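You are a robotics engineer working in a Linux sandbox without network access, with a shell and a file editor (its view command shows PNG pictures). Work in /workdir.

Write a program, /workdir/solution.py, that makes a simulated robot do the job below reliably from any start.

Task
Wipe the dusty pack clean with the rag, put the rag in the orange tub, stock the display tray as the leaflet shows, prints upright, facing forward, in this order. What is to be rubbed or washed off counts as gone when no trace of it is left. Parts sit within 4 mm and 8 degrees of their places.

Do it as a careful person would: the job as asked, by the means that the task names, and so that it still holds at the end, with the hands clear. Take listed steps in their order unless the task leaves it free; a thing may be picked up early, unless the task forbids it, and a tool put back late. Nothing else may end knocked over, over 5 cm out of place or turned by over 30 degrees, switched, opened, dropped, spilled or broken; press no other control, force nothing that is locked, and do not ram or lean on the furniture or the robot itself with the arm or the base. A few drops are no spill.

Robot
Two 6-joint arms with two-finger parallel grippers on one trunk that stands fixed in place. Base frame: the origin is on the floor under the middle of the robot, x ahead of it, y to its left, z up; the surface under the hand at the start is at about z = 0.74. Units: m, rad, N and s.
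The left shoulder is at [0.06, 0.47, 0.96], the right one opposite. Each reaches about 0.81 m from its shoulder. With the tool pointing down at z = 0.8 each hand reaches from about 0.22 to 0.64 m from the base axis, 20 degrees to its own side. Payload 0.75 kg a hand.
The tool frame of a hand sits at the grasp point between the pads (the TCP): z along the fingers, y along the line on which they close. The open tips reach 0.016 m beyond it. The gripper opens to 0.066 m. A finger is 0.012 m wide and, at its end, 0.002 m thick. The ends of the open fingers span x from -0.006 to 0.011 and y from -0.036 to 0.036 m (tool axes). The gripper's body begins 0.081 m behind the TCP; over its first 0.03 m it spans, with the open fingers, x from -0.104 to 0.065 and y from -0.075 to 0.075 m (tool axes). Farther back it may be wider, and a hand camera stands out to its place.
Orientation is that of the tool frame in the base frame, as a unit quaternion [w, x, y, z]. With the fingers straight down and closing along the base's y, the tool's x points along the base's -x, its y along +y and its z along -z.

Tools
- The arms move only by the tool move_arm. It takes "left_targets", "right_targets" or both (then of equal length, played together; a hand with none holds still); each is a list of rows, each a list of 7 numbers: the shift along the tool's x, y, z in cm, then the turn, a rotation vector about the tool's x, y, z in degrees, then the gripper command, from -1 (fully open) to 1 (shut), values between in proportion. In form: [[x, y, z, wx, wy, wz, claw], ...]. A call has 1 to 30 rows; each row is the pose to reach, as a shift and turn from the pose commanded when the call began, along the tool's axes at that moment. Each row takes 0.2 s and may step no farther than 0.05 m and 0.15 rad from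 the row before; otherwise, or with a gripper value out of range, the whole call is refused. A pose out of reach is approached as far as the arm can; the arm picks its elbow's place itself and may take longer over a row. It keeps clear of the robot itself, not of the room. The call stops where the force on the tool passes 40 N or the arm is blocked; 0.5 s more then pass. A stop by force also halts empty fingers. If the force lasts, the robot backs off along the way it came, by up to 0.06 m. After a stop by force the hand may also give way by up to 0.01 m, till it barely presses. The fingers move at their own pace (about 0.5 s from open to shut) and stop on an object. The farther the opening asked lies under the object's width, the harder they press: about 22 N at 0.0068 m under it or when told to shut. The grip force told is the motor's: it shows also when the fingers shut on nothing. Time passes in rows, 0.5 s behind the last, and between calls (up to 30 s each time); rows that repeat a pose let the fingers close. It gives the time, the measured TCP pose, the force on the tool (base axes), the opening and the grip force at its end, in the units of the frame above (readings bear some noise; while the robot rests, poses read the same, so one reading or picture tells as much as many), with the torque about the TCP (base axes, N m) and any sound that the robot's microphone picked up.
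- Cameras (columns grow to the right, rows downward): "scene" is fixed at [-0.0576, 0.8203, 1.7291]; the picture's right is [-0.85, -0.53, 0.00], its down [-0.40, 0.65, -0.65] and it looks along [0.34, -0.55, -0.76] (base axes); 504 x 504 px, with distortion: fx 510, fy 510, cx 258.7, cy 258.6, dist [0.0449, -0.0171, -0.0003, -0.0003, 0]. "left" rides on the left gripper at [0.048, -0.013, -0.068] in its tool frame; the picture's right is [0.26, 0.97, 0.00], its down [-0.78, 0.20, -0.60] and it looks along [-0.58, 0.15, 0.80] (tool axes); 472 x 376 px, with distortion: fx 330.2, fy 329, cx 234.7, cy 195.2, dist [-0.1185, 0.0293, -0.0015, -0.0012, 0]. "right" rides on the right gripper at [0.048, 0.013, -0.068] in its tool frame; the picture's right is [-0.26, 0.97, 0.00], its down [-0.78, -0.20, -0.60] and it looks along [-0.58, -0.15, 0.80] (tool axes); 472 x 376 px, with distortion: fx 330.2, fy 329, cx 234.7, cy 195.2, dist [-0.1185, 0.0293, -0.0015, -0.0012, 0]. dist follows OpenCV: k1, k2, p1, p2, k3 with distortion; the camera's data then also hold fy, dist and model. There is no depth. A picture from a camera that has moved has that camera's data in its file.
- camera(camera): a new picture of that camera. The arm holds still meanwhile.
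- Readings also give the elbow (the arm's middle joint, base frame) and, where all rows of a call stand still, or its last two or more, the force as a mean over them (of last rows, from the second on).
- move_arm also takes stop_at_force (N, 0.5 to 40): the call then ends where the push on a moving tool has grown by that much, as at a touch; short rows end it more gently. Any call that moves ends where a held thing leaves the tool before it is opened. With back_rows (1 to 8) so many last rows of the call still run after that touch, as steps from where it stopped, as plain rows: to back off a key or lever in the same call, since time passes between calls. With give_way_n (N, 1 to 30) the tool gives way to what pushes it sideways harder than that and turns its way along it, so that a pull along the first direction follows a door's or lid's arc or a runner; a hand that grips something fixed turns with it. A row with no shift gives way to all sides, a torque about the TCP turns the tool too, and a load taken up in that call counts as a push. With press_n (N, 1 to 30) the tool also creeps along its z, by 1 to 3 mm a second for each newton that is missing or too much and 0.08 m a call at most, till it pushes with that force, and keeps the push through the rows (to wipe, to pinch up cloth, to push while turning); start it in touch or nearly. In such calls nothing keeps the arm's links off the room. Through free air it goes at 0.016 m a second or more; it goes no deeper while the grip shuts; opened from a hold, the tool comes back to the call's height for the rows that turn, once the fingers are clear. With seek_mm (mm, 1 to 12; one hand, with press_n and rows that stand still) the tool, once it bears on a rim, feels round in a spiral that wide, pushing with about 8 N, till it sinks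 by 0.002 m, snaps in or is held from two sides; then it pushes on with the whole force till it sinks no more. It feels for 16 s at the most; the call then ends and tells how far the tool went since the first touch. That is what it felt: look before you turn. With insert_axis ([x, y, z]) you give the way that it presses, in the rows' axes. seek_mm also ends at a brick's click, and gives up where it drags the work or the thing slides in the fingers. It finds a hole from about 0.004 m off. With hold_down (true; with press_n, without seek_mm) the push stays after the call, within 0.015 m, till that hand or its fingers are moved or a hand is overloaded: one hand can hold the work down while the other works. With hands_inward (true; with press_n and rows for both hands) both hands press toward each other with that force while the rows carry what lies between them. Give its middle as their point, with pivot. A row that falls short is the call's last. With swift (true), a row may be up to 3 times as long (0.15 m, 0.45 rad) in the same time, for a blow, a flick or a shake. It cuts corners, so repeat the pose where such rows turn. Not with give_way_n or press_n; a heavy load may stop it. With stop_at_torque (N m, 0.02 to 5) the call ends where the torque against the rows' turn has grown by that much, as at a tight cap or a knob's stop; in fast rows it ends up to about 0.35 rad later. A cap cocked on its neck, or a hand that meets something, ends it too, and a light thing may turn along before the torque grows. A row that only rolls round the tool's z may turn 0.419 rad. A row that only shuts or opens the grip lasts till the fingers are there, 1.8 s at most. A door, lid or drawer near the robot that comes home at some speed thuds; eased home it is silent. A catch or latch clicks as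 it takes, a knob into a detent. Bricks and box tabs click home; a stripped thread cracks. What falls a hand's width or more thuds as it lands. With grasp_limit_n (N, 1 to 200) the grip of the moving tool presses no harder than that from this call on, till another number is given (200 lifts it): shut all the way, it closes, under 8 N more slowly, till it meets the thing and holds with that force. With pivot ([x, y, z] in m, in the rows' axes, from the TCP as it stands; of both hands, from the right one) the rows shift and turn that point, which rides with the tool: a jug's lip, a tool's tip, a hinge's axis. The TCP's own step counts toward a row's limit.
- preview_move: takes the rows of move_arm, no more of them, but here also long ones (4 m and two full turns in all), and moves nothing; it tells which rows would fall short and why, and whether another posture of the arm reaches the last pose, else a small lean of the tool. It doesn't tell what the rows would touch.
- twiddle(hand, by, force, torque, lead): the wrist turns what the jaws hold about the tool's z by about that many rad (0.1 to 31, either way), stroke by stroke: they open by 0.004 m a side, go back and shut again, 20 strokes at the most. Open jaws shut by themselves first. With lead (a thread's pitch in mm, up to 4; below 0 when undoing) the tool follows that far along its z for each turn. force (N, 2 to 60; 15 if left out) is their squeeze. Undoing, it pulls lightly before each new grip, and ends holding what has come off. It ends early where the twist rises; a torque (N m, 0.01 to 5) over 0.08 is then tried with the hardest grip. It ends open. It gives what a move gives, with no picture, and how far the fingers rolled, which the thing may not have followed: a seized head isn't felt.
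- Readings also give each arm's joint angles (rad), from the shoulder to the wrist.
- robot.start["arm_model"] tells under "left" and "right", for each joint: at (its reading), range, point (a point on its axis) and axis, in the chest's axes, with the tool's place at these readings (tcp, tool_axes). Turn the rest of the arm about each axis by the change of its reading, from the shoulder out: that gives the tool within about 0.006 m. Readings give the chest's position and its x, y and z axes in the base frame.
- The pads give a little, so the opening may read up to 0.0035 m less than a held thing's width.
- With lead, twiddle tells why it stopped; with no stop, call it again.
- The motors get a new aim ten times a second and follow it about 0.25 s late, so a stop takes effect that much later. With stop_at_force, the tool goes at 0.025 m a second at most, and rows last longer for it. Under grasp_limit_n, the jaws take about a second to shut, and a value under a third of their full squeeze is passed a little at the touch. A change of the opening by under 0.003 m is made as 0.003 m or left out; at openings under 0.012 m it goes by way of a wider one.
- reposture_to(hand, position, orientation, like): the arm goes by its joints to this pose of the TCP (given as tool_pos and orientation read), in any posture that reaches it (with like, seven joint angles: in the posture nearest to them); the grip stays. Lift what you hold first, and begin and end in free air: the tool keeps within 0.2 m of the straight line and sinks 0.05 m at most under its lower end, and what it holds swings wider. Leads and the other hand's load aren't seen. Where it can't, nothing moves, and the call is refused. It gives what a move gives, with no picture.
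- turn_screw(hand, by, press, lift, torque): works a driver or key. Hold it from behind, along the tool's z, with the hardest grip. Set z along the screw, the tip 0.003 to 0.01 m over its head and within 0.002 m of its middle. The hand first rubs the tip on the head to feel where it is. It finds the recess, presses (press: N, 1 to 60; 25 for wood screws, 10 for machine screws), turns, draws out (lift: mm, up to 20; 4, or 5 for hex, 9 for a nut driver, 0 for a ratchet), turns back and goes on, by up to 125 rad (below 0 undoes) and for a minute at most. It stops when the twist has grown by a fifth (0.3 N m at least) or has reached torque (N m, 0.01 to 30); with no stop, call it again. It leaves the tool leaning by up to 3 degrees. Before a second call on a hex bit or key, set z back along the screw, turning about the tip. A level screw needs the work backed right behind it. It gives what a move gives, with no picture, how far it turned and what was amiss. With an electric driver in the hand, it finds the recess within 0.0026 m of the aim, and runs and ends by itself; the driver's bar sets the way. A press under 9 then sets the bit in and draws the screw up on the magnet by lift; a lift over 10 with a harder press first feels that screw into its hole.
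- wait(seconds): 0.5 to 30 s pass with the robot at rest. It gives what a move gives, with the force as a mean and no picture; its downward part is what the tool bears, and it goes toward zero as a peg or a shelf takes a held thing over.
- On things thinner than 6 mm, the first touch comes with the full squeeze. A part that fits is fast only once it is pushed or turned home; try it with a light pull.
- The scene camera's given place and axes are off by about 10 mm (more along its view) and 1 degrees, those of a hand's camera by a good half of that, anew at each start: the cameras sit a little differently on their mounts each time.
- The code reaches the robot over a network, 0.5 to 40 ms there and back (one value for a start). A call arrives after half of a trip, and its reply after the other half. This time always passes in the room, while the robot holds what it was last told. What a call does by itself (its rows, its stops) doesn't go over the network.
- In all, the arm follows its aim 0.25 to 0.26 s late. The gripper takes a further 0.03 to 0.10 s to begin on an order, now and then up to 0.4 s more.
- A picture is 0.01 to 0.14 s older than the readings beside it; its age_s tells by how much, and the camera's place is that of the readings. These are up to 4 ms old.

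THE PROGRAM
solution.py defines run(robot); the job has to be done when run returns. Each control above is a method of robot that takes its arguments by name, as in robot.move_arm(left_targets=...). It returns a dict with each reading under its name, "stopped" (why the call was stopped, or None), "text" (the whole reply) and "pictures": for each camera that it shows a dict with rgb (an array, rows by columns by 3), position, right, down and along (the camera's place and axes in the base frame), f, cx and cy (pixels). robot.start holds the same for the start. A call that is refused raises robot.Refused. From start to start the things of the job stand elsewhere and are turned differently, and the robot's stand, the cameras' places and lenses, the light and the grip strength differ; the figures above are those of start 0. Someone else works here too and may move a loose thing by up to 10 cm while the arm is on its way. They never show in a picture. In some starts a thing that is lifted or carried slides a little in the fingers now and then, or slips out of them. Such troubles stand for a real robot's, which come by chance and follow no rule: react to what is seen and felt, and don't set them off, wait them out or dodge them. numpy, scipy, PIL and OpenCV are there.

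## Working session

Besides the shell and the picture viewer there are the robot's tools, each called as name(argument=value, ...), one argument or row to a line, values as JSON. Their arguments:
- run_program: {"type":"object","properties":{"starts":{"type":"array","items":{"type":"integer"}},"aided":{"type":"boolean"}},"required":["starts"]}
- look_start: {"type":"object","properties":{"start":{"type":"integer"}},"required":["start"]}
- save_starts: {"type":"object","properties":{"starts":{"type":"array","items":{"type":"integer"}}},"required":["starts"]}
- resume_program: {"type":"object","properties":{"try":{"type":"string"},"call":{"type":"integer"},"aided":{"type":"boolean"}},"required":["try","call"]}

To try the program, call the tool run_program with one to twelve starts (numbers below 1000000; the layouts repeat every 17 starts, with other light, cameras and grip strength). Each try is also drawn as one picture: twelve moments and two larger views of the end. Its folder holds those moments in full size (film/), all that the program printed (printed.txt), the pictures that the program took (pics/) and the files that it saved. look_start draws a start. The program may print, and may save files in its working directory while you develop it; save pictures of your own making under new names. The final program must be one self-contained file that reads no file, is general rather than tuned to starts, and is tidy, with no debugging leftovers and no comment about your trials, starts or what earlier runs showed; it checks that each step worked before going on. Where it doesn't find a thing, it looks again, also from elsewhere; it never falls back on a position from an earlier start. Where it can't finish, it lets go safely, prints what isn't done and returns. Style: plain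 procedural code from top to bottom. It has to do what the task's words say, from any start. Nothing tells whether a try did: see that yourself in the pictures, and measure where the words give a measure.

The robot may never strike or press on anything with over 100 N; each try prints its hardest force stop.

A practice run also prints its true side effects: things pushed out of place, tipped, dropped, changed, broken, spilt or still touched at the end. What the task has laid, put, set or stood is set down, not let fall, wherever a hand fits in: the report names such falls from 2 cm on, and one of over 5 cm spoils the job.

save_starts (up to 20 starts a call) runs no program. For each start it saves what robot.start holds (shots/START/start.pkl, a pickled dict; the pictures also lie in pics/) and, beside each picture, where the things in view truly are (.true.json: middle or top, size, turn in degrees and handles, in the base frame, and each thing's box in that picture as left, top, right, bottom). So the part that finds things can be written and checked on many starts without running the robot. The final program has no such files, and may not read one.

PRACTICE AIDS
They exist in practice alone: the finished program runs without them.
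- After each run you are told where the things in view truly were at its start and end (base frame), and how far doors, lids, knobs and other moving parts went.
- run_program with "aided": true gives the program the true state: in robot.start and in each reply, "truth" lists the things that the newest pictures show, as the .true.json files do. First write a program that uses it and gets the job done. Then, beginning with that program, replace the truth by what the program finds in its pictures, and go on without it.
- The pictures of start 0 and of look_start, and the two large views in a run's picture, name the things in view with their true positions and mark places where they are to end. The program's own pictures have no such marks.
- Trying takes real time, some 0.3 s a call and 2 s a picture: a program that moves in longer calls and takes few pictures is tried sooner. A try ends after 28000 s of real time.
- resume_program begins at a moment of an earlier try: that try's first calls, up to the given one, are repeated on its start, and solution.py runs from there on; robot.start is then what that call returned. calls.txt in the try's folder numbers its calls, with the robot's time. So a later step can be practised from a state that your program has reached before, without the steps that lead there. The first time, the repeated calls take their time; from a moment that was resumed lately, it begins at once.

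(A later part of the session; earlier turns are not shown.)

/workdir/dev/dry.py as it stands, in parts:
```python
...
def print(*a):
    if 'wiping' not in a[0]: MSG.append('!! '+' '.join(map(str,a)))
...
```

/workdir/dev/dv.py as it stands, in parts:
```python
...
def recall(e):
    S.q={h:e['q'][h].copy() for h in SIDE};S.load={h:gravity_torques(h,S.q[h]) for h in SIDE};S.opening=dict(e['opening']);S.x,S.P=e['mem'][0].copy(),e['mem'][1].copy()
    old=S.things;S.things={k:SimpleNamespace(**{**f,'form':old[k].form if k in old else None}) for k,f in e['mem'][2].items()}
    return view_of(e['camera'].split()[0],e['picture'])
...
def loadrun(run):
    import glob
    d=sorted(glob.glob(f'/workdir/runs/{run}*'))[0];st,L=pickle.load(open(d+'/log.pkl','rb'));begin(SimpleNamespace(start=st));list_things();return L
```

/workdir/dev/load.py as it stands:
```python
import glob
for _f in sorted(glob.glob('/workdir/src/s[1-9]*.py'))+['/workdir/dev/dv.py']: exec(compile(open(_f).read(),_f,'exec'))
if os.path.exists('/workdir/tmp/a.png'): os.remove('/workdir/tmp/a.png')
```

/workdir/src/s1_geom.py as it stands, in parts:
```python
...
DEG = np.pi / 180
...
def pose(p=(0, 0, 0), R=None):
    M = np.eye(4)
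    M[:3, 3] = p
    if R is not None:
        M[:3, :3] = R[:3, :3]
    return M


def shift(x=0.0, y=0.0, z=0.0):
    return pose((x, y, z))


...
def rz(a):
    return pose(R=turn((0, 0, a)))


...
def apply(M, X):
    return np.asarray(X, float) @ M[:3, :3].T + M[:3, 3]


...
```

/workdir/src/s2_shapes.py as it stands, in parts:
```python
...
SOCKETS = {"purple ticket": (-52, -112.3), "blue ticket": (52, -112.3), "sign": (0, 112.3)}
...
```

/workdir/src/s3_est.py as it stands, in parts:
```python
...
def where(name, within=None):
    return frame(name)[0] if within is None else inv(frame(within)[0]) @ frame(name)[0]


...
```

View /workdir/tmp/a.png

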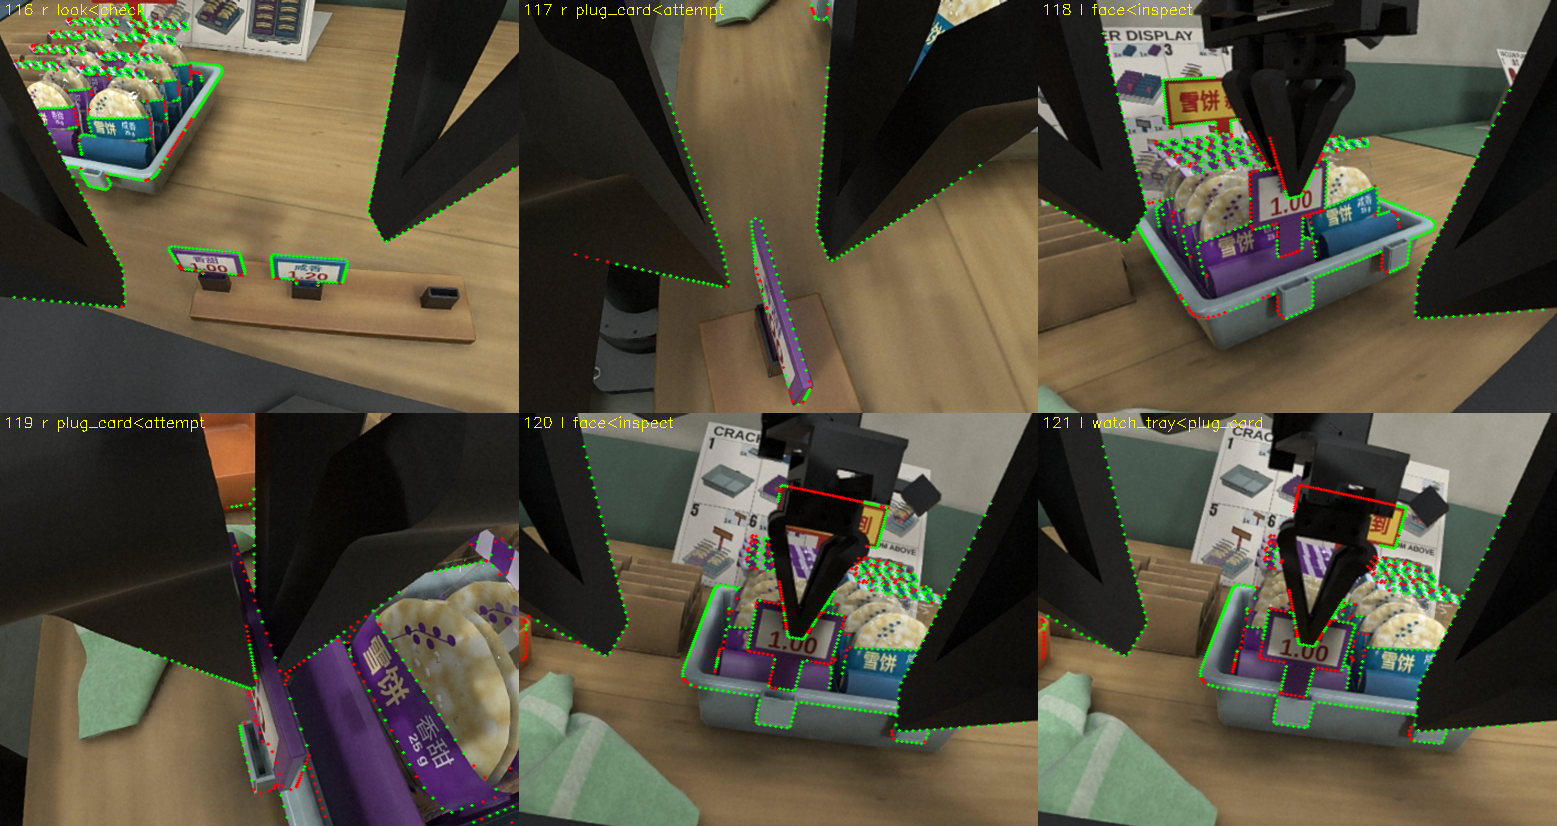

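```bash
cd /workdir && cat > tmp/t6.py <<'E'
exec(open('/workdir/dev/load.py').read())
P=lambda t:pose(t.get('centre',t.get('top')))@rz(t['yaw']*DEG)
for run in sys.argv[1:]:
    L=loadrun(run);print(run)
    for i,e in enumerate(L):
        if i<100: continue
        T={t['name']:t for t in e['reply'].get('truth',[])}
        for n,k,h in (('purple ticket','purple price ticket',.03),('blue ticket','blue price ticket',.03),('sign','red sign',.075)):
            if e['mem'][2][n]['parent']=='right' and k in T and 'display tray' in T and e['camera'][0]=='l':
                recall(e);I=inv(P(T['display tray'])@shift(z=-.0272));sk=np.r_[SOCKETS[n],34.5+h*1000]
                print(i,n[:6],e['tag'][:10],'est',apply(where(n,'tray'),(0,0,h))*1000-sk,'true',apply(I,T[k]['centre'])*1000-sk,T[k]['tilt'],'q',e['q']['right'].round(3).tolist())
E
python tmp/t6.py 021_start3 021_start2 | cut -c1-170
```

```text
021_start3
106 sign face<inspe est [-3.67  2.06 40.53] true [-3.   1.7 40.7] 0 q [0.443, 0.686, 0.959, 0.471, 1.309, 1.883]
108 sign face<inspe est [ 0.69  1.18 29.6 ] true [ 1.   0.7 29.7] 0 q [0.439, 0.672, 1.019, 0.473, 1.264, 1.86]
109 sign watch_tray est [-0.43  2.66 20.36] true [ 0.   2.7 20.7] 1 q [0.435, 0.674, 1.053, 0.491, 1.221, 1.839]
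110 sign face<inspe est [ 1.76  1.62 43.77] true [ 2.   0.7 44.7] 1 q [0.437, 0.652, 1.009, 0.472, 1.281, 1.874]
112 sign face<inspe est [-0.33 -0.08 25.45] true [ 0.  -0.3 25.7] 0 q [0.438, 0.679, 1.023, 0.482, 1.261, 1.846]
113 sign watch_tray est [ 0.01 -0.67 10.95] true [ 1.  -1.3 11.7] 1 q [0.439, 0.683, 1.065, 0.491, 1.218, 1.821]
114 sign watch_tray est [ 0.2   0.46 -0.23] true [ 1.  -0.3  0.7] 0 q [0.438, 0.692, 1.084, 0.496, 1.193, 1.809]
118 purple face<inspe est [-2.17  1.86 43.15] true [-3.   0.3 44.7] 1 q [1.008, 0.539, 1.419, -0.018, 1.201, -0.61]
120 purple face<inspe est [ 0.9   1.6  25.04] true [ 1.  -0.7 26.7] 1 q [1.003, 0.568, 1.432, -0.009, 1.182, -0.589]
121 purple watch_tray est [-1.76  3.34 17.89] true [-2.  -0.7 20.7] 3 q [0.999, 0.591, 1.416, 0.004, 1.182, -0.585]
122 purple face<inspe est [ 1.58  2.52 44.06] true [-1.  -1.7 46.7] 3 q [0.995, 0.558, 1.38, 0.015, 1.262, -0.589]
124 purple face<inspe est [-2.85 -0.63 26.18] true [-4.  -4.7 28.7] 3 q [1.002, 0.58, 1.406, 0.018, 1.21, -0.614]
125 purple watch_tray est [-3.    1.61 17.47] true [-3.  -2.7 20.7] 4 q [0.996, 0.592, 1.415, 0.026, 1.186, -0.618]
126 purple face<inspe est [ 0.1   0.54 43.74] true [-3.  -3.7 46.7] 3 q [0.996, 0.554, 1.387, 0.028, 1.253, -0.609]
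128 purple face<inspe est [-4.47 -0.29 27.  ] true [-5.  -4.7 29.7] 3 q [1.001, 0.572, 1.417, 0.026, 1.191, -0.614]
129 purple watch_tray est [ 0.43  2.49 17.31] true [-1.  -2.7 20.7] 5 q [0.989, 0.587, 1.424, 0.033, 1.182, -0.621]
021_start2
105 sign face<inspe est [-2.8  -4.14 41.99] true [-3.07 -3.44 42.7 ] 1 q [0.48, 0.707, 0.977, 0.686, 1.109, 2.07]
107 sign face<inspe est [-0.22 -0.57 25.93] true [-0.57 -0.01 26.7 ] 0 q [0.475, 0.729, 0.988, 0.69, 1.088, 2.07]
108 sign watch_tray est [ 0.53 -0.32  8.51] true [-0.57 -0.01  8.7 ] 0 q [0.473, 0.739, 1.031, 0.715, 1.047, 2.028]
109 sign watch_tray est [ 0.65 -0.28 -0.03] true [-0.57 -0.01  0.7 ] 1 q [0.47, 0.751, 1.039, 0.732, 1.041, 2.002]
113 purple face<inspe est [ 0.89 -3.61 42.11] true [ 0.59 -4.18 43.7 ] 1 q [1.021, 0.748, 1.035, 0.123, 1.218, -0.345]
115 purple face<inspe est [-0.43  1.65 26.02] true [-0.04 -0.23 28.7 ] 2 q [1.001, 0.782, 1.027, 0.16, 1.204, -0.328]
116 purple watch_tray est [0.47 3.82 8.69] true [ 0.79  0.92 11.7 ] 2 q [0.997, 0.805, 1.043, 0.169, 1.173, -0.336]
117 purple face<inspe est [ 1.7   1.56 44.62] true [-1.72 -1.28 47.7 ] 3 q [0.994, 0.773, 0.981, 0.185, 1.276, -0.328]
119 purple face<inspe est [-2.59  1.23 25.02] true [-3.56 -2.55 27.7 ] 3 q [0.996, 0.793, 1.009, 0.193, 1.221, -0.348]
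120 purple watch_tray est [-0.52  1.8  17.13] true [-1.58 -2.27 20.7 ] 4 q [0.992, 0.79, 1.042, 0.203, 1.189, -0.357]
121 purple face<inspe est [ 1.98 -0.97 44.88] true [-2.15 -5.38 47.7 ] 4 q [0.998, 0.77, 0.984, 0.19, 1.278, -0.339]
123 purple face<inspe est [-2.15 -0.06 24.62] true [-3.42 -3.54 27.7 ] 3 q [1.002, 0.787, 1.023, 0.183, 1.211, -0.35]
124 purple watch_tray est [-0.02  1.71 17.01] true [ 1.58 -4.02 20.7 ] 4 q [0.994, 0.788, 1.046, 0.2, 1.186, -0.36]
```

```bash
cd /workdir && wc -l src/*.py dev/*.py
```

```text
   184 src/s1_geom.py
   129 src/s2_shapes.py
   382 src/s3_est.py
   267 src/s4_motion.py
   178 src/s5_find.py
   264 src/s6_grip.py
   150 src/s7_wipe.py
   263 src/s8_stock.py
    77 src/s9_run.py
    53 dev/base.py
    60 dev/bundle.py
    73 dev/dry.py
    75 dev/dv.py
    25 dev/e1.py
    26 dev/e2.py
    17 dev/e3.py
    38 dev/expl.py
    74 dev/fit0.py
    31 dev/full.py
    43 dev/hook.py
     9 dev/layouts.py
     3 dev/load.py
     4 dev/sub.py
     8 dev/world.py
  2433 total
```

```bash
cd /workdir && cat src/s1_geom.py src/s2_shapes.py
```

```text
"""Wipe the dusty pack, put the rag in the tub and stock the display tray.

The left arm wipes and takes the packs out of their carton. The right arm sets the
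racks, takes each pack over in mid-air, and plugs in the sign and the tickets.
One Kalman filter holds the errors of both arms and of the cameras together with the
poses of all things; every picture corrects it by the outlines and prints it shows.

A thing's own frame has x to its right, y to its back and z up. Units: m, rad, N, s.
"""
from types import SimpleNamespace

import cv2
import numpy as np
from numpy.linalg import inv, norm
from scipy.spatial import ConvexHull
from scipy.spatial.distance import cdist

S = SimpleNamespace()
TABLE = 0.74
DEG = np.pi / 180
SIDE = {"left": 1, "right": -1}
OTHER = {"left": "right", "right": "left"}


class Trouble(Exception):
    """A step did not work."""


class Moved(Trouble):
    """A thing is no longer where it was seen."""


class Lost(Trouble):
    """A thing that was let go does not rest where it should."""


class Dropped(Trouble):
    """What a hand held has left it."""


# ---------------------------------------------------------------- geometry

def turn(w):
    return cv2.Rodrigues(np.array(w, float))[0]


def turn_of(R):
    return cv2.Rodrigues(np.ascontiguousarray(R[:3, :3]))[0].ravel()


def pose(p=(0, 0, 0), R=None):
    M = np.eye(4)
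    M[:3, 3] = p
    if R is not None:
        M[:3, :3] = R[:3, :3]
    return M


def shift(x=0.0, y=0.0, z=0.0):
    return pose((x, y, z))


def rx(a):
    return pose(R=turn((a, 0, 0)))


def ry(a):
    return pose(R=turn((0, a, 0)))


def rz(a):
    return pose(R=turn((0, 0, a)))


def nudge(d):
    return pose(d[:3], turn(d[3:]))


def nudge_of(M):
    return np.r_[M[:3, 3], turn_of(M)]


def apply(M, X):
    return np.asarray(X, float) @ M[:3, :3].T + M[:3, 3]


def adjoint(M):
    R, (x, y, z) = M[:3, :3], M[:3, 3]
    A = np.zeros((6, 6))
    A[:3, :3] = A[3:, 3:] = R
    A[:3, 3:] = np.array([[0, -z, y], [z, 0, -x], [-y, x, 0]]) @ R
    return A


def wrap(a):
    return (a + np.pi) % (2 * np.pi) - np.pi


def unit(v):
    return v / (norm(v, axis=-1, keepdims=True) + 1e-12)


def ramp(v, low, high):
    return np.clip((v - low) / (high - low), 0, 1).astype(np.float32)


def on_table(x, y, yaw):
    return shift(x, y, TABLE) @ rz(yaw)


def yaw_of(M):
    return np.arctan2(M[1, 0], M[0, 0])


def between(A, B, share):
    """The pose that share of the way from A to B."""
    return A @ nudge(share * nudge_of(inv(A) @ B))


def from_quaternion(q):
    v = np.array(q[1:], float)
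    return turn(unit(v) * 2 * np.arctan2(norm(v), q[0]))


def to_quaternion(M):
    R = M[:3, :3]
    skew = np.array([R[2, 1] - R[1, 2], R[0, 2] - R[2, 0], R[1, 0] - R[0, 1]])
    K = np.block([[np.trace(R), skew], [skew[:, None], R + R.T - np.trace(R) * np.eye(3)]])
    return np.linalg.eigh(K)[1][:, -1].tolist()


# ---------------------------------------------------------------- the arms' kinematics

SHOULDER = {hand: np.array([0.06, 0.47 * side, 0.96]) for hand, side in SIDE.items()}
UPPER_ARM, FOREARM, HAND = np.array([0.0595, 0, 0.3]), 0.3, 0.1998
LOWEST = np.array([-3.05, -1.81, 0.035, -3.05, -1.83, -3.05])
HIGHEST = np.array([3.05, 1.22, 3.1, 3.05, 2.19, 3.05])
DOWN = np.diag([-1.0, 1, -1, 1])


def chain(hand, q):
    """The tool's pose, and a point on each joint's axis with its direction."""
    links = {2: UPPER_ARM, 4: np.array([0, 0, FOREARM])}
    p, R, points, axes = SHOULDER[hand], np.eye(3), [], []
    for k in range(6):
        if k in links:
            p = p + R @ links[k]
        axis = np.array((0, 0, -SIDE[hand]) if k in (0, 3, 5) else (0, 1, 0), float)
        points.append(p)
        axes.append(R @ axis)
        R = R @ turn(axis * q[k])
    return pose(p + HAND * R[:, 2], R), np.array(points), np.array(axes)


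def solve(hand, M, near=None):
    """Joint angles for a tool pose, elbow up; None where the wrist is too far."""
    w = M[:3, 3] - HAND * M[:3, 2] - SHOULDER[hand]
    upper, kink = norm(UPPER_ARM), np.arctan2(UPPER_ARM[0], UPPER_ARM[2])
    c = (w @ w - upper ** 2 - FOREARM ** 2) / (2 * upper * FOREARM)
    if abs(c) > 1:
        return None
    bend, heading, s = np.arccos(c), np.arctan2(w[1], w[0]), -SIDE[hand]
    lift = (np.arctan2(np.hypot(w[0], w[1]), w[2]) - kink
            - np.arctan2(FOREARM * np.sin(bend), upper + FOREARM * c))
    W = (turn((0, 0, heading)) @ turn((0, lift + bend + kink, 0))).T @ M[:3, :3]
    q = np.array([s * heading, lift, bend + kink, s * np.arctan2(W[1, 2], W[0, 2]),
                  np.arccos(np.clip(W[2, 2], -1, 1)), s * np.arctan2(W[2, 1], -W[2, 0])])
    flipped = np.r_[q[:3], wrap(q[3] + np.pi), -q[4], wrap(q[5] + np.pi)]
    if near is not None and abs(flipped - near).sum() < abs(q - near).sum():
        return flipped
    return q


def gravity_torques(hand, q):
    """What the weight of the links puts on each joint, N m."""
    M, points, axes = chain(hand, q)
    masses = ((0.8, (points[1] + points[2]) / 2, 2), (0.9, (points[2] + points[4]) / 2, 3),
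              (0.75, apply(M, (-0.01, 0, -0.125)), 6))
    torques = np.zeros(6)
    for mass, centre, joints in masses:
        d = centre - points[:joints]
        torques[:joints] -= 9.81 * mass * (d[:, 1] * axes[:joints, 0] - d[:, 0] * axes[:joints, 1])
    return torques


# ---------------------------------------------------------------- shapes, as convex parts in mm

def box(x0, x1, y0, y1, z0, z1):
    return [(x, y, z) for x in (x0, x1) for y in (y0, y1) for z in (z0, z1)]


def rounded(a, b, r, z):
    return [(sx * (a - r + r * np.cos(t)), sy * (b - r + r * np.sin(t)), z)
            for sx in (-1, 1) for sy in (-1, 1) for t in np.linspace(0, np.pi / 2, 4)]


def planes_of(parts):
    planes = [np.unique(ConvexHull(part).equations.round(7), axis=0) for part in parts]
    most = max(len(p) for p in planes)
    return np.array([np.vstack([p] + [p[:1]] * (most - len(p))) for p in planes])


def shape(colour, outlined, plain=(), step=4.0, **traits):
    """A shape whose outlined parts have that colour; plain parts only hide and block.

    A search looks for the sought parts: strict is what a gap in their colour costs, apart what
    that colour round them costs. The arms keep clear of the solid parts; the hiding parts hide other things."""
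    traits = {"sought": outlined, "strict": 1.0, "apart": 1.0, "front_only": False, "slack": 0.0005,
              "solid": [*outlined, *plain], "hiding": [*outlined, *plain], **traits}
    outlined, plain, sought, solid, hiding = (
        [np.array(part, float) / 1000 for part in parts]
        for parts in (outlined, plain, traits.pop("sought"), traits.pop("solid"), traits.pop("hiding")))
    points, along, face1, face2 = edge_samples(outlined, step / 1000)
    corners = np.vstack(solid)
    middle = (corners.min(0) + corners.max(0)) / 2
    return SimpleNamespace(colour=colour, outlined=outlined, planes=planes_of(outlined + plain), sought=sought,
                           points=points, along=along, face1=face1, face2=face2, solid=planes_of(solid),
                           hiding=planes_of(hiding), middle=middle, radius=norm(corners - middle, axis=1).max(),
                           skin=np.vstack([corners, edge_samples(solid, 0.015)[0]]), **traits)


def edge_samples(parts, step):
    """Points along the parts' edges, with each edge's direction and the normals of its two faces."""
    samples = []
    for corners in parts:
        hull = ConvexHull(corners)
        for face, (triangle, neighbours) in enumerate(zip(hull.simplices, hull.neighbors)):
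            for k, other in enumerate(neighbours):
                n1, n2 = hull.equations[face, :3], hull.equations[other, :3]
                a, b = corners[triangle[k - 1]], corners[triangle[k - 2]]
                count = round(norm(b - a) / step)
                if other > face and n1 @ n2 < 0.9999:
                    samples += [(a + (b - a) * (i + 0.5) / count, unit(b - a), n1, n2) for i in range(count)]
    return np.reshape(samples, (-1, 4, 3)).transpose(1, 0, 2)


def finger_parts(side):
    def section(z):
        t = (16 - z) / 46
        return [(x, side * y, z) for x in (-1.5 - 16 * t, 8.6 + 9.3 * t) for y in (4.3 * t, 1.6 + 20 * t)]
    return [section(16) + section(-24)], [section(-24) + section(-62)]


def rack_parts(x=0):
    parts = [box(x - 48, x + 48, -86, 85.5, 0, 2), box(x - 48, x - 46.5, -79, 79, 0, 33),
             box(x + 46.5, x + 48, -79, 79, 0, 33)]
    profile = ((-4.5, 0), (6.6, 0), (-4.5, 10), (5.4, 47), (19.2, 47), (10.2, 54.3), (16.8, 54.3))
    for fin in range(5):
        parts.append([(x + dx, 36 * fin - 81.4 + y, z) for dx in (-44.3, 44.3) for y, z in profile])
    return parts


SOCKETS = {"purple ticket": (-52, -112.3), "blue ticket": (52, -112.3), "sign": (0, 112.3)}


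def walls(a, b, thick, height):
    return [box(*sorted((s * a, s * (a - thick))), -b, b, 0, height) for s in (-1, 1)] + [
        box(-a, a, *sorted((s * b, s * (b - thick))), 0, height) for s in (-1, 1)]


def tray_shape():
    rim = sum((rounded(121.5 - inset, 107.5 - inset, 12.6 - inset, z)
               for inset, z in ((0.6, 47.8), (0, 49.8), (0.3, 52.9), (3.7, 55))), [])
    sockets = [box(x - 12, x + 12, y - 4.3, y + 4.3, 31.2, 54.4) for x, y in SOCKETS.values()]
    body = rounded(103, 87.8, 4, 0) + rounded(113, 97.8, 7, 48)
    return shape("grey", [rim] + sockets, [body], apart=3, solid=walls(121.5, 107.5, 11, 55) + sockets,
                 hiding=walls(121.5, 107.5, 10, 55))


def tub_shape():
    body = rounded(73, 73, 14, 0) + rounded(77.5, 77.5, 17.7, 5) + rounded(79.2, 79.2, 17.7, 37)
    return shape("orange", [body], solid=walls(79, 79, 3, 37))


def pack_shape():
    """A pillow pack, known by the stripes on its two seals and the band across its front."""
    prints = []
    for z, wave in ((58.8, (-1.2, 0.6, -0.1, 1.6, 1.3, 0.3)), (-58.8, (-0.9,) * 6)):
        for k, y in enumerate(wave):
            prints.append([(13.87 * k - 31.9 + dx - 0.564 * dz, y + dy, z + dz)
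                           for dx in (-3.9, 3.9) for dy in (-0.3, 0.3) for dz in (-3.9, 3.9)])
    band = ((-43, -1.9), (-30, -6.3), (-15, -6.1), (15, -6.1), (30, -6.3), (43, -1.9))
    for ends in zip(band, band[1:]):
        prints.append([(x, y + dy, z + x / 8) for x, y in ends for dy in (-0.8, -0.3) for z in (-17.8, 8.3)])
    crackers = [(r * np.cos(t), y, r * np.sin(t)) for t in np.arange(10) * np.pi / 5
                for r, y in ((42, -1), (42, 3), (27, -5.5), (30, 7))]
    pillow = box(-43, 43, -1, 1, -62, 62) + box(-28, 28, -9, 9, -38, 38)
    return shape("print", prints, [crackers], 5, sought=prints[:6], strict=0.3,
                 front_only=True, slack=0.0006, solid=[pillow])


def card_shape(colour, half_width, bottom, top):
    """A sign or a ticket: a plate on a flat stem."""
    return shape(colour, [box(-half_width, half_width, -1.5, 1.5, bottom, top), box(-9, 9, -1.5, 1.5, 0, bottom)],
                 step=3, strict=0.3, slack=0.0008)


def label_shape():
    """A ticket known by its white label, for where its outline is lost against the racks."""
    plate = [box(-28, 28, -1.4, 1.5, 25, 60), box(-9, 9, -1.4, 1.5, 0, 25)]
    return shape("label", [box(-23.8, 23.8, -1.6, -1.5, 28.7, 56.3)], plate, 2, front_only=True)


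def leaflet_shape():
    sheet = [(x, y + dy, z) for x in (-210, 210) for dy in (0, 2) for y, z in ((0, 0), (134, 265))]
    return shape("white", [sheet], step=12, strict=0.4, solid=[sheet + box(-210, 210, 130, 134, 0, 2)])


def stand_shape():
    """The robot's own stand and the feet of its arms, in the base frame."""
    feet = [[(60 + 78 * np.cos(t), y + 78 * np.sin(t), z) for t in np.arange(8) * np.pi / 4 for z in (835, 990)]
            for y in (-470, 470)]
    return shape(None, [], [box(-200, 172, -620, 620, 600, 835)] + feet)
```

```bash
cd /workdir && cat src/s3_est.py
```

```text
# ---------------------------------------------------------------- what is known of arms and things

def enter(name, parent, M, spread, form=None):
    """Put a frame at M in its parent, with that spread in its 3 shifts and 3 turns."""
    if name not in S.things:
        size = len(S.x)
        S.things[name] = SimpleNamespace(at=slice(size, size + 6), form=form, arm=None)
        S.x, S.P = np.pad(S.x, (0, 6)), np.pad(S.P, (0, 6))
    thing = S.things[name]
    thing.parent, thing.pose, thing.known = parent, M, True
    S.x[thing.at] = S.P[thing.at, :] = S.P[:, thing.at] = 0
    loosen(name, spread)


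def loosen(name, spread):
    at = S.things[name].at
    S.P[at, at] += np.diag(np.square(spread))


def spread_of(shifts, degrees):
    return np.r_[np.broadcast_to(shifts, 3), np.broadcast_to(degrees, 3) * DEG]


def flat(distance, degrees):
    return spread_of((distance, distance, 0), (0, 0, degrees))


def frame(name):
    """Pose of a frame, and how it twists in the room with each state of the filter."""
    if name is None:
        return np.eye(4), np.zeros((6, len(S.x)))
    thing = S.things[name]
    M, J = frame(thing.parent)
    if thing.arm:
        flex = S.things[thing.arm + " flex"].at
        tool, points, axes = chain(thing.arm, S.q[thing.arm] + joint_errors(thing.arm, S.load[thing.arm]))
        axes = axes @ M[:3, :3].T
        J[:, thing.at] = np.vstack([np.cross(apply(M, points), axes).T, axes.T])
        J[:, flex] = J[:, thing.at] * S.load[thing.arm]
        return M @ tool, J
    M = M @ thing.pose @ nudge(S.x[thing.at])
    J[:, thing.at] = adjoint(M)
    return M, J


def where(name, within=None):
    return frame(name)[0] if within is None else inv(frame(within)[0]) @ frame(name)[0]


def joint_errors(hand, load):
    return S.x[S.things[hand + " joints"].at] + S.x[S.things[hand + " flex"].at] * load


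def doubt(name, within):
    """Spread of a thing's pose against another frame, in the thing's own axes."""
    M, J = frame(name)
    J = adjoint(inv(M)) @ (J - frame(within)[1])
    return np.sqrt(np.maximum(np.diag(J @ S.P @ J.T), 0))


def hand_to(name, parent, spread):
    """From now on the thing rides with another frame."""
    (M, J), (N, K), thing = frame(name), frame(parent), S.things[name]
    F = np.eye(len(S.x))
    F[thing.at] = adjoint(inv(M)) @ (J - K)
    S.P = F @ S.P @ F.T
    thing.parent, thing.pose, S.x[thing.at] = parent, inv(N) @ M, 0
    loosen(name, spread)


def rides_with(name, root):
    return name is not None and (name == root or rides_with(S.things[name].parent, root))


def family(root):
    return [name for name, thing in S.things.items() if thing.form and thing.known and rides_with(name, root)]


def note_arm(hand, tool):
    """Take in where the motors say the tool is; part of its error fades as the arm moves."""
    q = solve(hand, tool, S.q[hand])
    if q is not None:
        at, keep = S.things[hand].at, np.exp(-abs(q - S.q[hand]).sum() / 1.0)
        S.x[at] *= keep
        S.P[at, :] *= keep
        S.P[:, at] *= keep
        loosen(hand, spread_of(0.0004, 0.1) * np.sqrt(1 - keep ** 2))
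        S.q[hand], S.load[hand] = q, gravity_torques(hand, q)


def note_reply(reply):
    S.reply = reply
    for hand in SIDE:
        note_arm(hand, read_tool(reply, hand))
        S.opening[hand] = reply[hand + "_opening"]
        for side in (-1, 1):
            S.things[f"{hand} finger {side}"].pose = shift(y=side * S.opening[hand] / 2)


def read_tool(reply, hand):
    return pose(reply[hand + "_tool_pos"], from_quaternion(reply[hand + "_orientation"]))


def read_camera(picture):
    u, _, v = np.linalg.svd(np.array([picture["right"], picture["down"], picture["along"]]).T)
    return pose(picture["position"], u @ v)


def begin(robot):
    start = robot.start
    S.robot, S.things, S.x, S.P = robot, {}, np.zeros(0), np.zeros((0, 0))
    S.cast = dict.fromkeys(("scene", *SIDE), (0, 0))
    S.q, S.load, S.opening, S.mount, S.floor = {}, {}, {}, {}, TABLE
    S.goal, S.aim, S.heading, S.trim, S.grip, S.adrift = {}, {}, {}, {}, dict.fromkeys(SIDE, 0.066), set()
    enter("stand", None, np.eye(4), np.zeros(6), stand_shape())
    enter("scene camera", None, read_camera(start["pictures"]["scene"]), spread_of((0.01, 0.01, 0.02), 1))
    for hand in SIDE:
        S.q[hand] = np.delete(start[hand + "_joint angles"], 2)
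        S.mount[hand] = inv(read_tool(start, hand)) @ read_camera(start["pictures"][hand])
        enter(hand + " base", None, np.eye(4), spread_of(0.005, 0.25))
        enter(hand + " flex", None, np.eye(4), np.array([0, 1.5, 1.5, 5, 5, 0]) / 1000)
        enter(hand + " joints", hand + " base", np.eye(4), np.array([1, 1, 1, 3, 3, 3]) * DEG)
        S.things[hand + " joints"].arm = hand
        enter(hand, hand + " joints", np.eye(4), spread_of(0.0004, 0.1))
        enter(hand + " camera", hand, S.mount[hand], spread_of((0.004, 0.004, 0.008), 0.5))
        for side in (-1, 1):
            enter(f"{hand} finger {side}", hand, np.eye(4), np.zeros(6), shape("black", *finger_parts(side), step=2))
    note_reply(start)


# ---------------------------------------------------------------- pictures

def view_of(camera, picture):
    """A picture with its lens and, for each colour, how much every pixel has of it."""
    rgb = picture["rgb"].astype(np.float32)
    soft = cv2.GaussianBlur(rgb, (0, 0), 0.7)
    logs = np.log(soft + 6)
    blue, green = logs[..., 2] - logs[..., 0], logs[..., 1] - (logs[..., 0] + logs[..., 2]) / 2
    bright = soft.max(2)
    wood = (abs(blue + 0.52) < 0.2) & (abs(green - 0.075) < 0.06) & (bright > 110)
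    if wood.mean() > 0.05:
        S.cast[camera] = np.median(blue[wood]) + 0.5, np.median(green[wood]) - 0.075
    blue, green = blue - S.cast[camera][0], green - S.cast[camera][1]
    colours = {
        "black": ramp(bright, 95, 45),
        "grey": ramp(blue, -0.15, 0.0) * ramp(blue, 0.6, 0.45) * ramp(abs(green - 0.04), 0.14, 0.1) * ramp(bright, 70, 100),
        "white": ramp(abs(blue + 0.07), 0.2, 0.13) * ramp(abs(green), 0.14, 0.08) * ramp(bright, 90, 120),
        "blue": ramp(blue - np.interp(bright, (30, 50, 95, 135), (0.5, 0, 0, 0.6)), -0.22, 0.08) * ramp(green, -0.15, -0.05),
        "cool": ramp(blue, -0.36, -0.14) * ramp(bright, 35, 55),
        "purple": ramp(green, -0.1, -0.3) * ramp(blue, -0.45, -0.2),
        "red": np.maximum(ramp(green, -0.12, -0.3), ramp(green, 0.25, 0.35)) * ramp(blue, -0.4, -0.7),
        "orange": ramp(blue, -0.62, -0.8) * ramp(green, -0.25, -0.15) * ramp(green, 0.1, 0.05),
        "green": ramp(green, 0.09, 0.16) * ramp(abs(blue + 0.05), 0.35, 0.25) * ramp(bright, 60, 90),
        "label": ramp(blue, 0.2, 0.0) * ramp(green, -0.16, -0.06) * ramp(bright, 35, 55),
    }
    colours["red"] = cv2.morphologyEx(colours["red"], cv2.MORPH_CLOSE, np.ones((7, 7), np.uint8))
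    colours["print"] = np.maximum(ramp(blue, 0.28, 0.55) * ramp(green, -0.1, 0.05), colours["purple"])
    robot = ramp(bright, 95, 75) * ramp(abs(blue), 0.35, 0.25) * ramp(abs(green), 0.16, 0.1)
    return SimpleNamespace(camera=camera + " camera", picture=picture, rgb=rgb, colours=colours, robot=robot,
                           light=cv2.GaussianBlur((rgb / 255) ** 2.2, (0, 0), 0.7), size=np.array(rgb.shape[1::-1]))


def snap(camera):
    picture = S.robot.camera(camera=camera)["pictures"][camera]
    if camera in SIDE:
        note_arm(camera, read_camera(picture) @ inv(S.mount[camera]))
    return view_of(camera, picture)


def pixels(view, X):
    """Where points, given in the camera's frame, show; far outside if they do not."""
    p = view.picture
    x, y = np.moveaxis(X[..., :2] / np.maximum(X[..., 2:], 0.005), -1, 0)
    x, y = np.clip(x, -1.5, 1.5), np.clip(y, -1.5, 1.5)
    r = np.minimum(x * x + y * y, 1.5)
    k1, k2, p1, p2, k3 = p.get("dist", np.zeros(5))
    gain = 1 + r * (k1 + r * (k2 + r * k3))
    return np.stack([p["f"] * (x * gain + 2 * p1 * x * y + p2 * (r + 2 * x * x)) + p["cx"],
                     p.get("fy", p["f"]) * (y * gain + p1 * (r + 2 * y * y) + 2 * p2 * x * y) + p["cy"]], -1)


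def in_picture(view, uv, margin=0):
    return ((uv >= margin) & (uv <= view.size - 1 - margin)).all(-1)


def sample(image, uv):
    return cv2.remap(image, uv.astype(np.float32), None, cv2.INTER_LINEAR, borderMode=cv2.BORDER_REPLICATE)


def first_hits(planes, eye, rays):
    """For each ray, at what multiple of it the first of the convex parts is met."""
    gap = -(planes[..., :3] @ eye + planes[..., 3])
    rate = (rays @ planes[..., :3].reshape(-1, 3).T).reshape(len(rays), *gap.shape) + 1e-12
    t = gap / rate
    enters, leaves = np.where(rate < 0, t, -np.inf).max(2), np.where(rate > 0, t, np.inf).min(2)
    return np.where((enters < leaves) & (leaves > 0), enters, np.inf).min(1)


def hidden(view, X, skip=()):
    """Which points of the room the known things hide from the camera."""
    eye = where(view.camera)[:3, 3]
    rays, covered = X - eye, np.zeros(len(X), bool)
    for name in family_of_all():
        if name not in skip:
            M, form = where(name), S.things[name].form
            near = norm(np.cross(unit(rays), apply(M, form.middle) - eye), axis=1) < form.radius
            if near.any():
                reach = first_hits(form.hiding, apply(inv(M), eye), rays[near] @ M[:3, :3])
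                covered[near] |= reach < 1 - 0.001 / norm(rays[near], axis=1)
    return covered


def family_of_all():
    return [name for name, thing in S.things.items() if thing.form and thing.known]


def outline(view, name):
    """The samples of a thing's outline that should show, with their outward directions."""
    form, M, C = S.things[name].form, where(name), where(view.camera)
    eye = apply(inv(M), C[:3, 3])
    rays = form.points - eye
    keep = ((form.face1 * rays).sum(1) < 0) != ((form.face2 * rays).sum(1) < 0)
    keep &= in_picture(view, pixels(view, apply(inv(C) @ M, form.points)), 3)
    if form.front_only:
        keep &= unit(rays)[:, 1] > 0.15
    index = np.nonzero(keep)[0]
    rays, far = rays[index], norm(rays[index], axis=1)
    out = unit(np.cross(form.along[index], rays))
    out *= np.sign((out * (form.face1 + form.face2)[index]).sum(1))[:, None]
    keep = first_hits(form.planes, eye, rays) > 1 - 0.0004 / far
    for angle in (0.002, 0.008):
        keep &= np.isinf(first_hits(form.planes[:len(form.outlined)], eye, rays + out * far[:, None] * angle))
    index, out, far = index[keep], out[keep], far[keep, None]
    keep = np.ones(len(index), bool)
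    for angle in (-0.008, 0.008):
        keep &= ~hidden(view, apply(M, form.points[index] + out * far * angle), [name])
    return form.points[index[keep]], form.along[index[keep]], out[keep]


def find_edges(view, name, samples, span):
    """Look along each sample's normal for the rim of the thing's colour.

    Gives the normals, how far out the rim lies in pixels, and how clear it is."""
    points, along, out = samples
    to_camera = where(name, view.camera)
    uv, ahead, beside = pixels(view, apply(to_camera, [points, points + along * 1e-4, points + out * 1e-4]))
    normal = unit((ahead - uv)[:, ::-1] * (1, -1))
    normal *= np.sign((normal * (beside - uv)).sum(1))[:, None]
    steps = np.arange(-span - 3, span + 3.1, 0.5)
    line = uv[:, None] + steps[:, None] * normal[:, None]
    has, light = sample(view.colours[S.things[name].form.colour], line), sample(view.light, line)
    slope = norm(light[:, 7:-5] - light[:, 5:-7], axis=2) + 1e-6
    drop = np.clip(np.maximum(has[:, :-12], has[:, 3:-9]) - np.minimum(has[:, 12:], has[:, 9:-3]), 0, 1)
    if span <= 3:
        contrast = slope / (norm(light[:, 6:-6], axis=2) + 0.03)
        drop = np.maximum(drop, 0.5 * has[:, 2:-10] * ramp(contrast, 0.05, 0.12))
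    drop *= in_picture(view, line[:, 6:-6], 2)
    steps, row = steps[6:-6], np.arange(len(uv))[:, None]
    best = (drop ** 2 * np.sqrt(slope / slope.max(1, keepdims=True)) * np.exp(-0.5 * (steps / span) ** 2)).argmax(1)
    clear, best = drop[row[:, 0], best], best.astype(float)
    for _ in range(2):
        around = np.clip(best.round().astype(int)[:, None] + np.arange(-3, 4), 0, len(steps) - 1)
        weight = (slope[row, around] / slope[row, around].max(1, keepdims=True)) ** 3
        best = (weight * around).sum(1) / weight.sum(1)
    return normal, steps[0] + best / 2, np.where(clear > 0.3, clear, 0)


def adjust(view, names, spans):
    """Correct the filter so that the outlines of these things lie on the picture's edges.

    Gives how surprising the correction was, as a squared number of spreads."""
    before, size = S.x.copy(), len(S.x)
    for k, span in enumerate(spans):
        if k == 0 or (span != spans[k - 1] and spans[k - 1] > 4):
            samples = {name: outline(view, name) for name in names}
        C, K = frame(view.camera)
        H, pull = np.zeros((size, size)), np.zeros(size)
        for name in names:
            if len(samples[name][0]):
                M, J = frame(name)
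                normal, offset, clear = find_edges(view, name, samples[name], span)
                X = apply(inv(C) @ M, samples[name][0])
                slope = np.c_[normal, -(normal * X[:, :2]).sum(1) / X[:, 2]] * view.picture["f"] / X[:, 2:]
                slope = slope @ (inv(M) @ C)[:3, :3].T
                rows = np.c_[slope, np.cross(samples[name][0], slope)]
                noise = max(0.7, span / 4)
                weight = clear / noise ** 2 / (1 + (offset / noise) ** 2)
                h, g = rows.T @ (rows * weight[:, None]), rows.T @ (weight * offset)
                floor = inv(np.eye(6) + h @ np.diag(spread_of(0.0001, 0.05) ** 2))
                J = adjoint(inv(M)) @ (J - K)
                H += J.T @ floor @ h @ J
                pull += J.T @ floor @ g
        gain = inv(np.eye(size) + H @ S.P)
        force = gain @ (pull + H @ (S.x - before))
        S.x = before + S.P @ force
    S.P = S.P @ gain
    S.P = (S.P + S.P.T) / 2
    return force @ (S.x - before)


def agreement(view, names):
    """How many outline samples of these things should show, and the share that does."""
    fits = [np.zeros(0)]
    for name in names:
        samples = outline(view, name)
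        if len(samples[0]):
            _, offset, clear = find_edges(view, name, samples, 3)
            slack = S.things[name].form.slack * view.picture["f"] / norm(where(name, view.camera)[:3, 3])
            fits.append((clear > 0) & (abs(offset) < 1.2 + slack))
    fits = np.concatenate(fits)
    return len(fits), fits.sum() / max(len(fits), 1)


def remember():
    return S.x.copy(), S.P.copy(), {name: dict(vars(thing)) for name, thing in S.things.items()}


def restore(memory):
    S.x, S.P = memory[0].copy(), memory[1].copy()
    for name, fields in memory[2].items():
        vars(S.things[name]).update(fields)


def spans_for(view, members):
    """Search widths in pixels, from what is in doubt down to the finest."""
    widest = 0
    for name in members:
        spread, form = doubt(name, view.camera), S.things[name].form
        far = max(norm(apply(where(name, view.camera), form.middle)), 0.08)
        lever = norm(form.middle) + form.radius / 2
        widest = max(widest, 2.5 * (spread[:3].max() + lever * spread[3:].max()) * view.picture["f"] / far)
    return [span for span in (40, 40, 28, 20, 14, 10, 10, 7, 5, 5) if span < widest + 3] + [3, 3, 3]


def lock_on(view, name, members, least, spans=None):
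    """Fit the members' outlines, and keep the result only if the picture bears it out."""
    memory = remember()
    surprise = adjust(view, members, spans or spans_for(view, members))
    count, share = agreement(view, members)
    if count >= least and share >= 0.7 and surprise < 30 + 3 * len(members):
        return count * share
    restore(memory)
    return 0


def search(view, name, members, reach, yaws, cell):
    """The best places and yaws of a standing thing, by the colours of its members' silhouettes."""
    root, C = where(name), where(view.camera)
    eye, steps, found = C[:3, 3], np.round(np.broadcast_to(reach, 2) / cell).astype(int), []
    upright = on_table(*root[:2, 3], 0)
    layers = []
    for member in members:
        form, inside = S.things[member].form, where(member, name)
        corners = [apply(inside, part) for part in form.sought]
        height = TABLE + np.vstack(corners)[:, 2].mean()
        half = int((1.15 * norm(np.vstack(corners)[:, :2], axis=1).max() + 0.04) / cell)
        gx, gy = np.meshgrid(*(np.arange(-n - half, n + half + 1) * cell for n in steps), indexing="ij")
        X = np.stack([gx + root[0, 3], gy + root[1, 3], np.full(gx.shape, height)], -1)
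        uv = pixels(view, apply(inv(C), X))
        has = sample(view.colours[form.colour], uv) * in_picture(view, uv)
        lacks = (1 - has) * (1 - sample(view.robot, uv)) * in_picture(view, uv)
        layers.append((corners, height, half, has.astype(np.float32), (has - form.strict * lacks).astype(np.float32)))
    for yaw in yaws:
        score = 0
        for corners, height, half, has, evidence in layers:
            mask = np.zeros((2 * half + 1, 2 * half + 1), np.uint8)
            for part in corners:
                rays = apply(upright @ rz(yaw), part) - eye
                spots = (eye + rays * (height - eye[2]) / np.minimum(rays[:, 2:], -0.02) - root[:3, 3]) / cell + half
                cv2.fillConvexPoly(mask, cv2.convexHull((spots[:, 1::-1] * 16).astype(np.int32)), 1, shift=4)
            ring = cv2.dilate(mask, np.ones((7, 7), np.uint8)) - cv2.dilate(mask, np.ones((3, 3), np.uint8))
            score += (cv2.matchTemplate(evidence, mask.astype(np.float32), cv2.TM_CCORR)
                      - form.apart * cv2.matchTemplate(has, ring.astype(np.float32), cv2.TM_CCORR)) / max(mask.sum(), 1)
        spot = np.unravel_index(score.argmax(), score.shape)
        found.append((score.max() / len(layers), *(root[:2, 3] + (np.array(spot) - steps) * cell), yaw))
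    return sorted(found, reverse=True)


def fingers(hand):
    return [f"{hand} finger {side}" for side in (-1, 1)]
```

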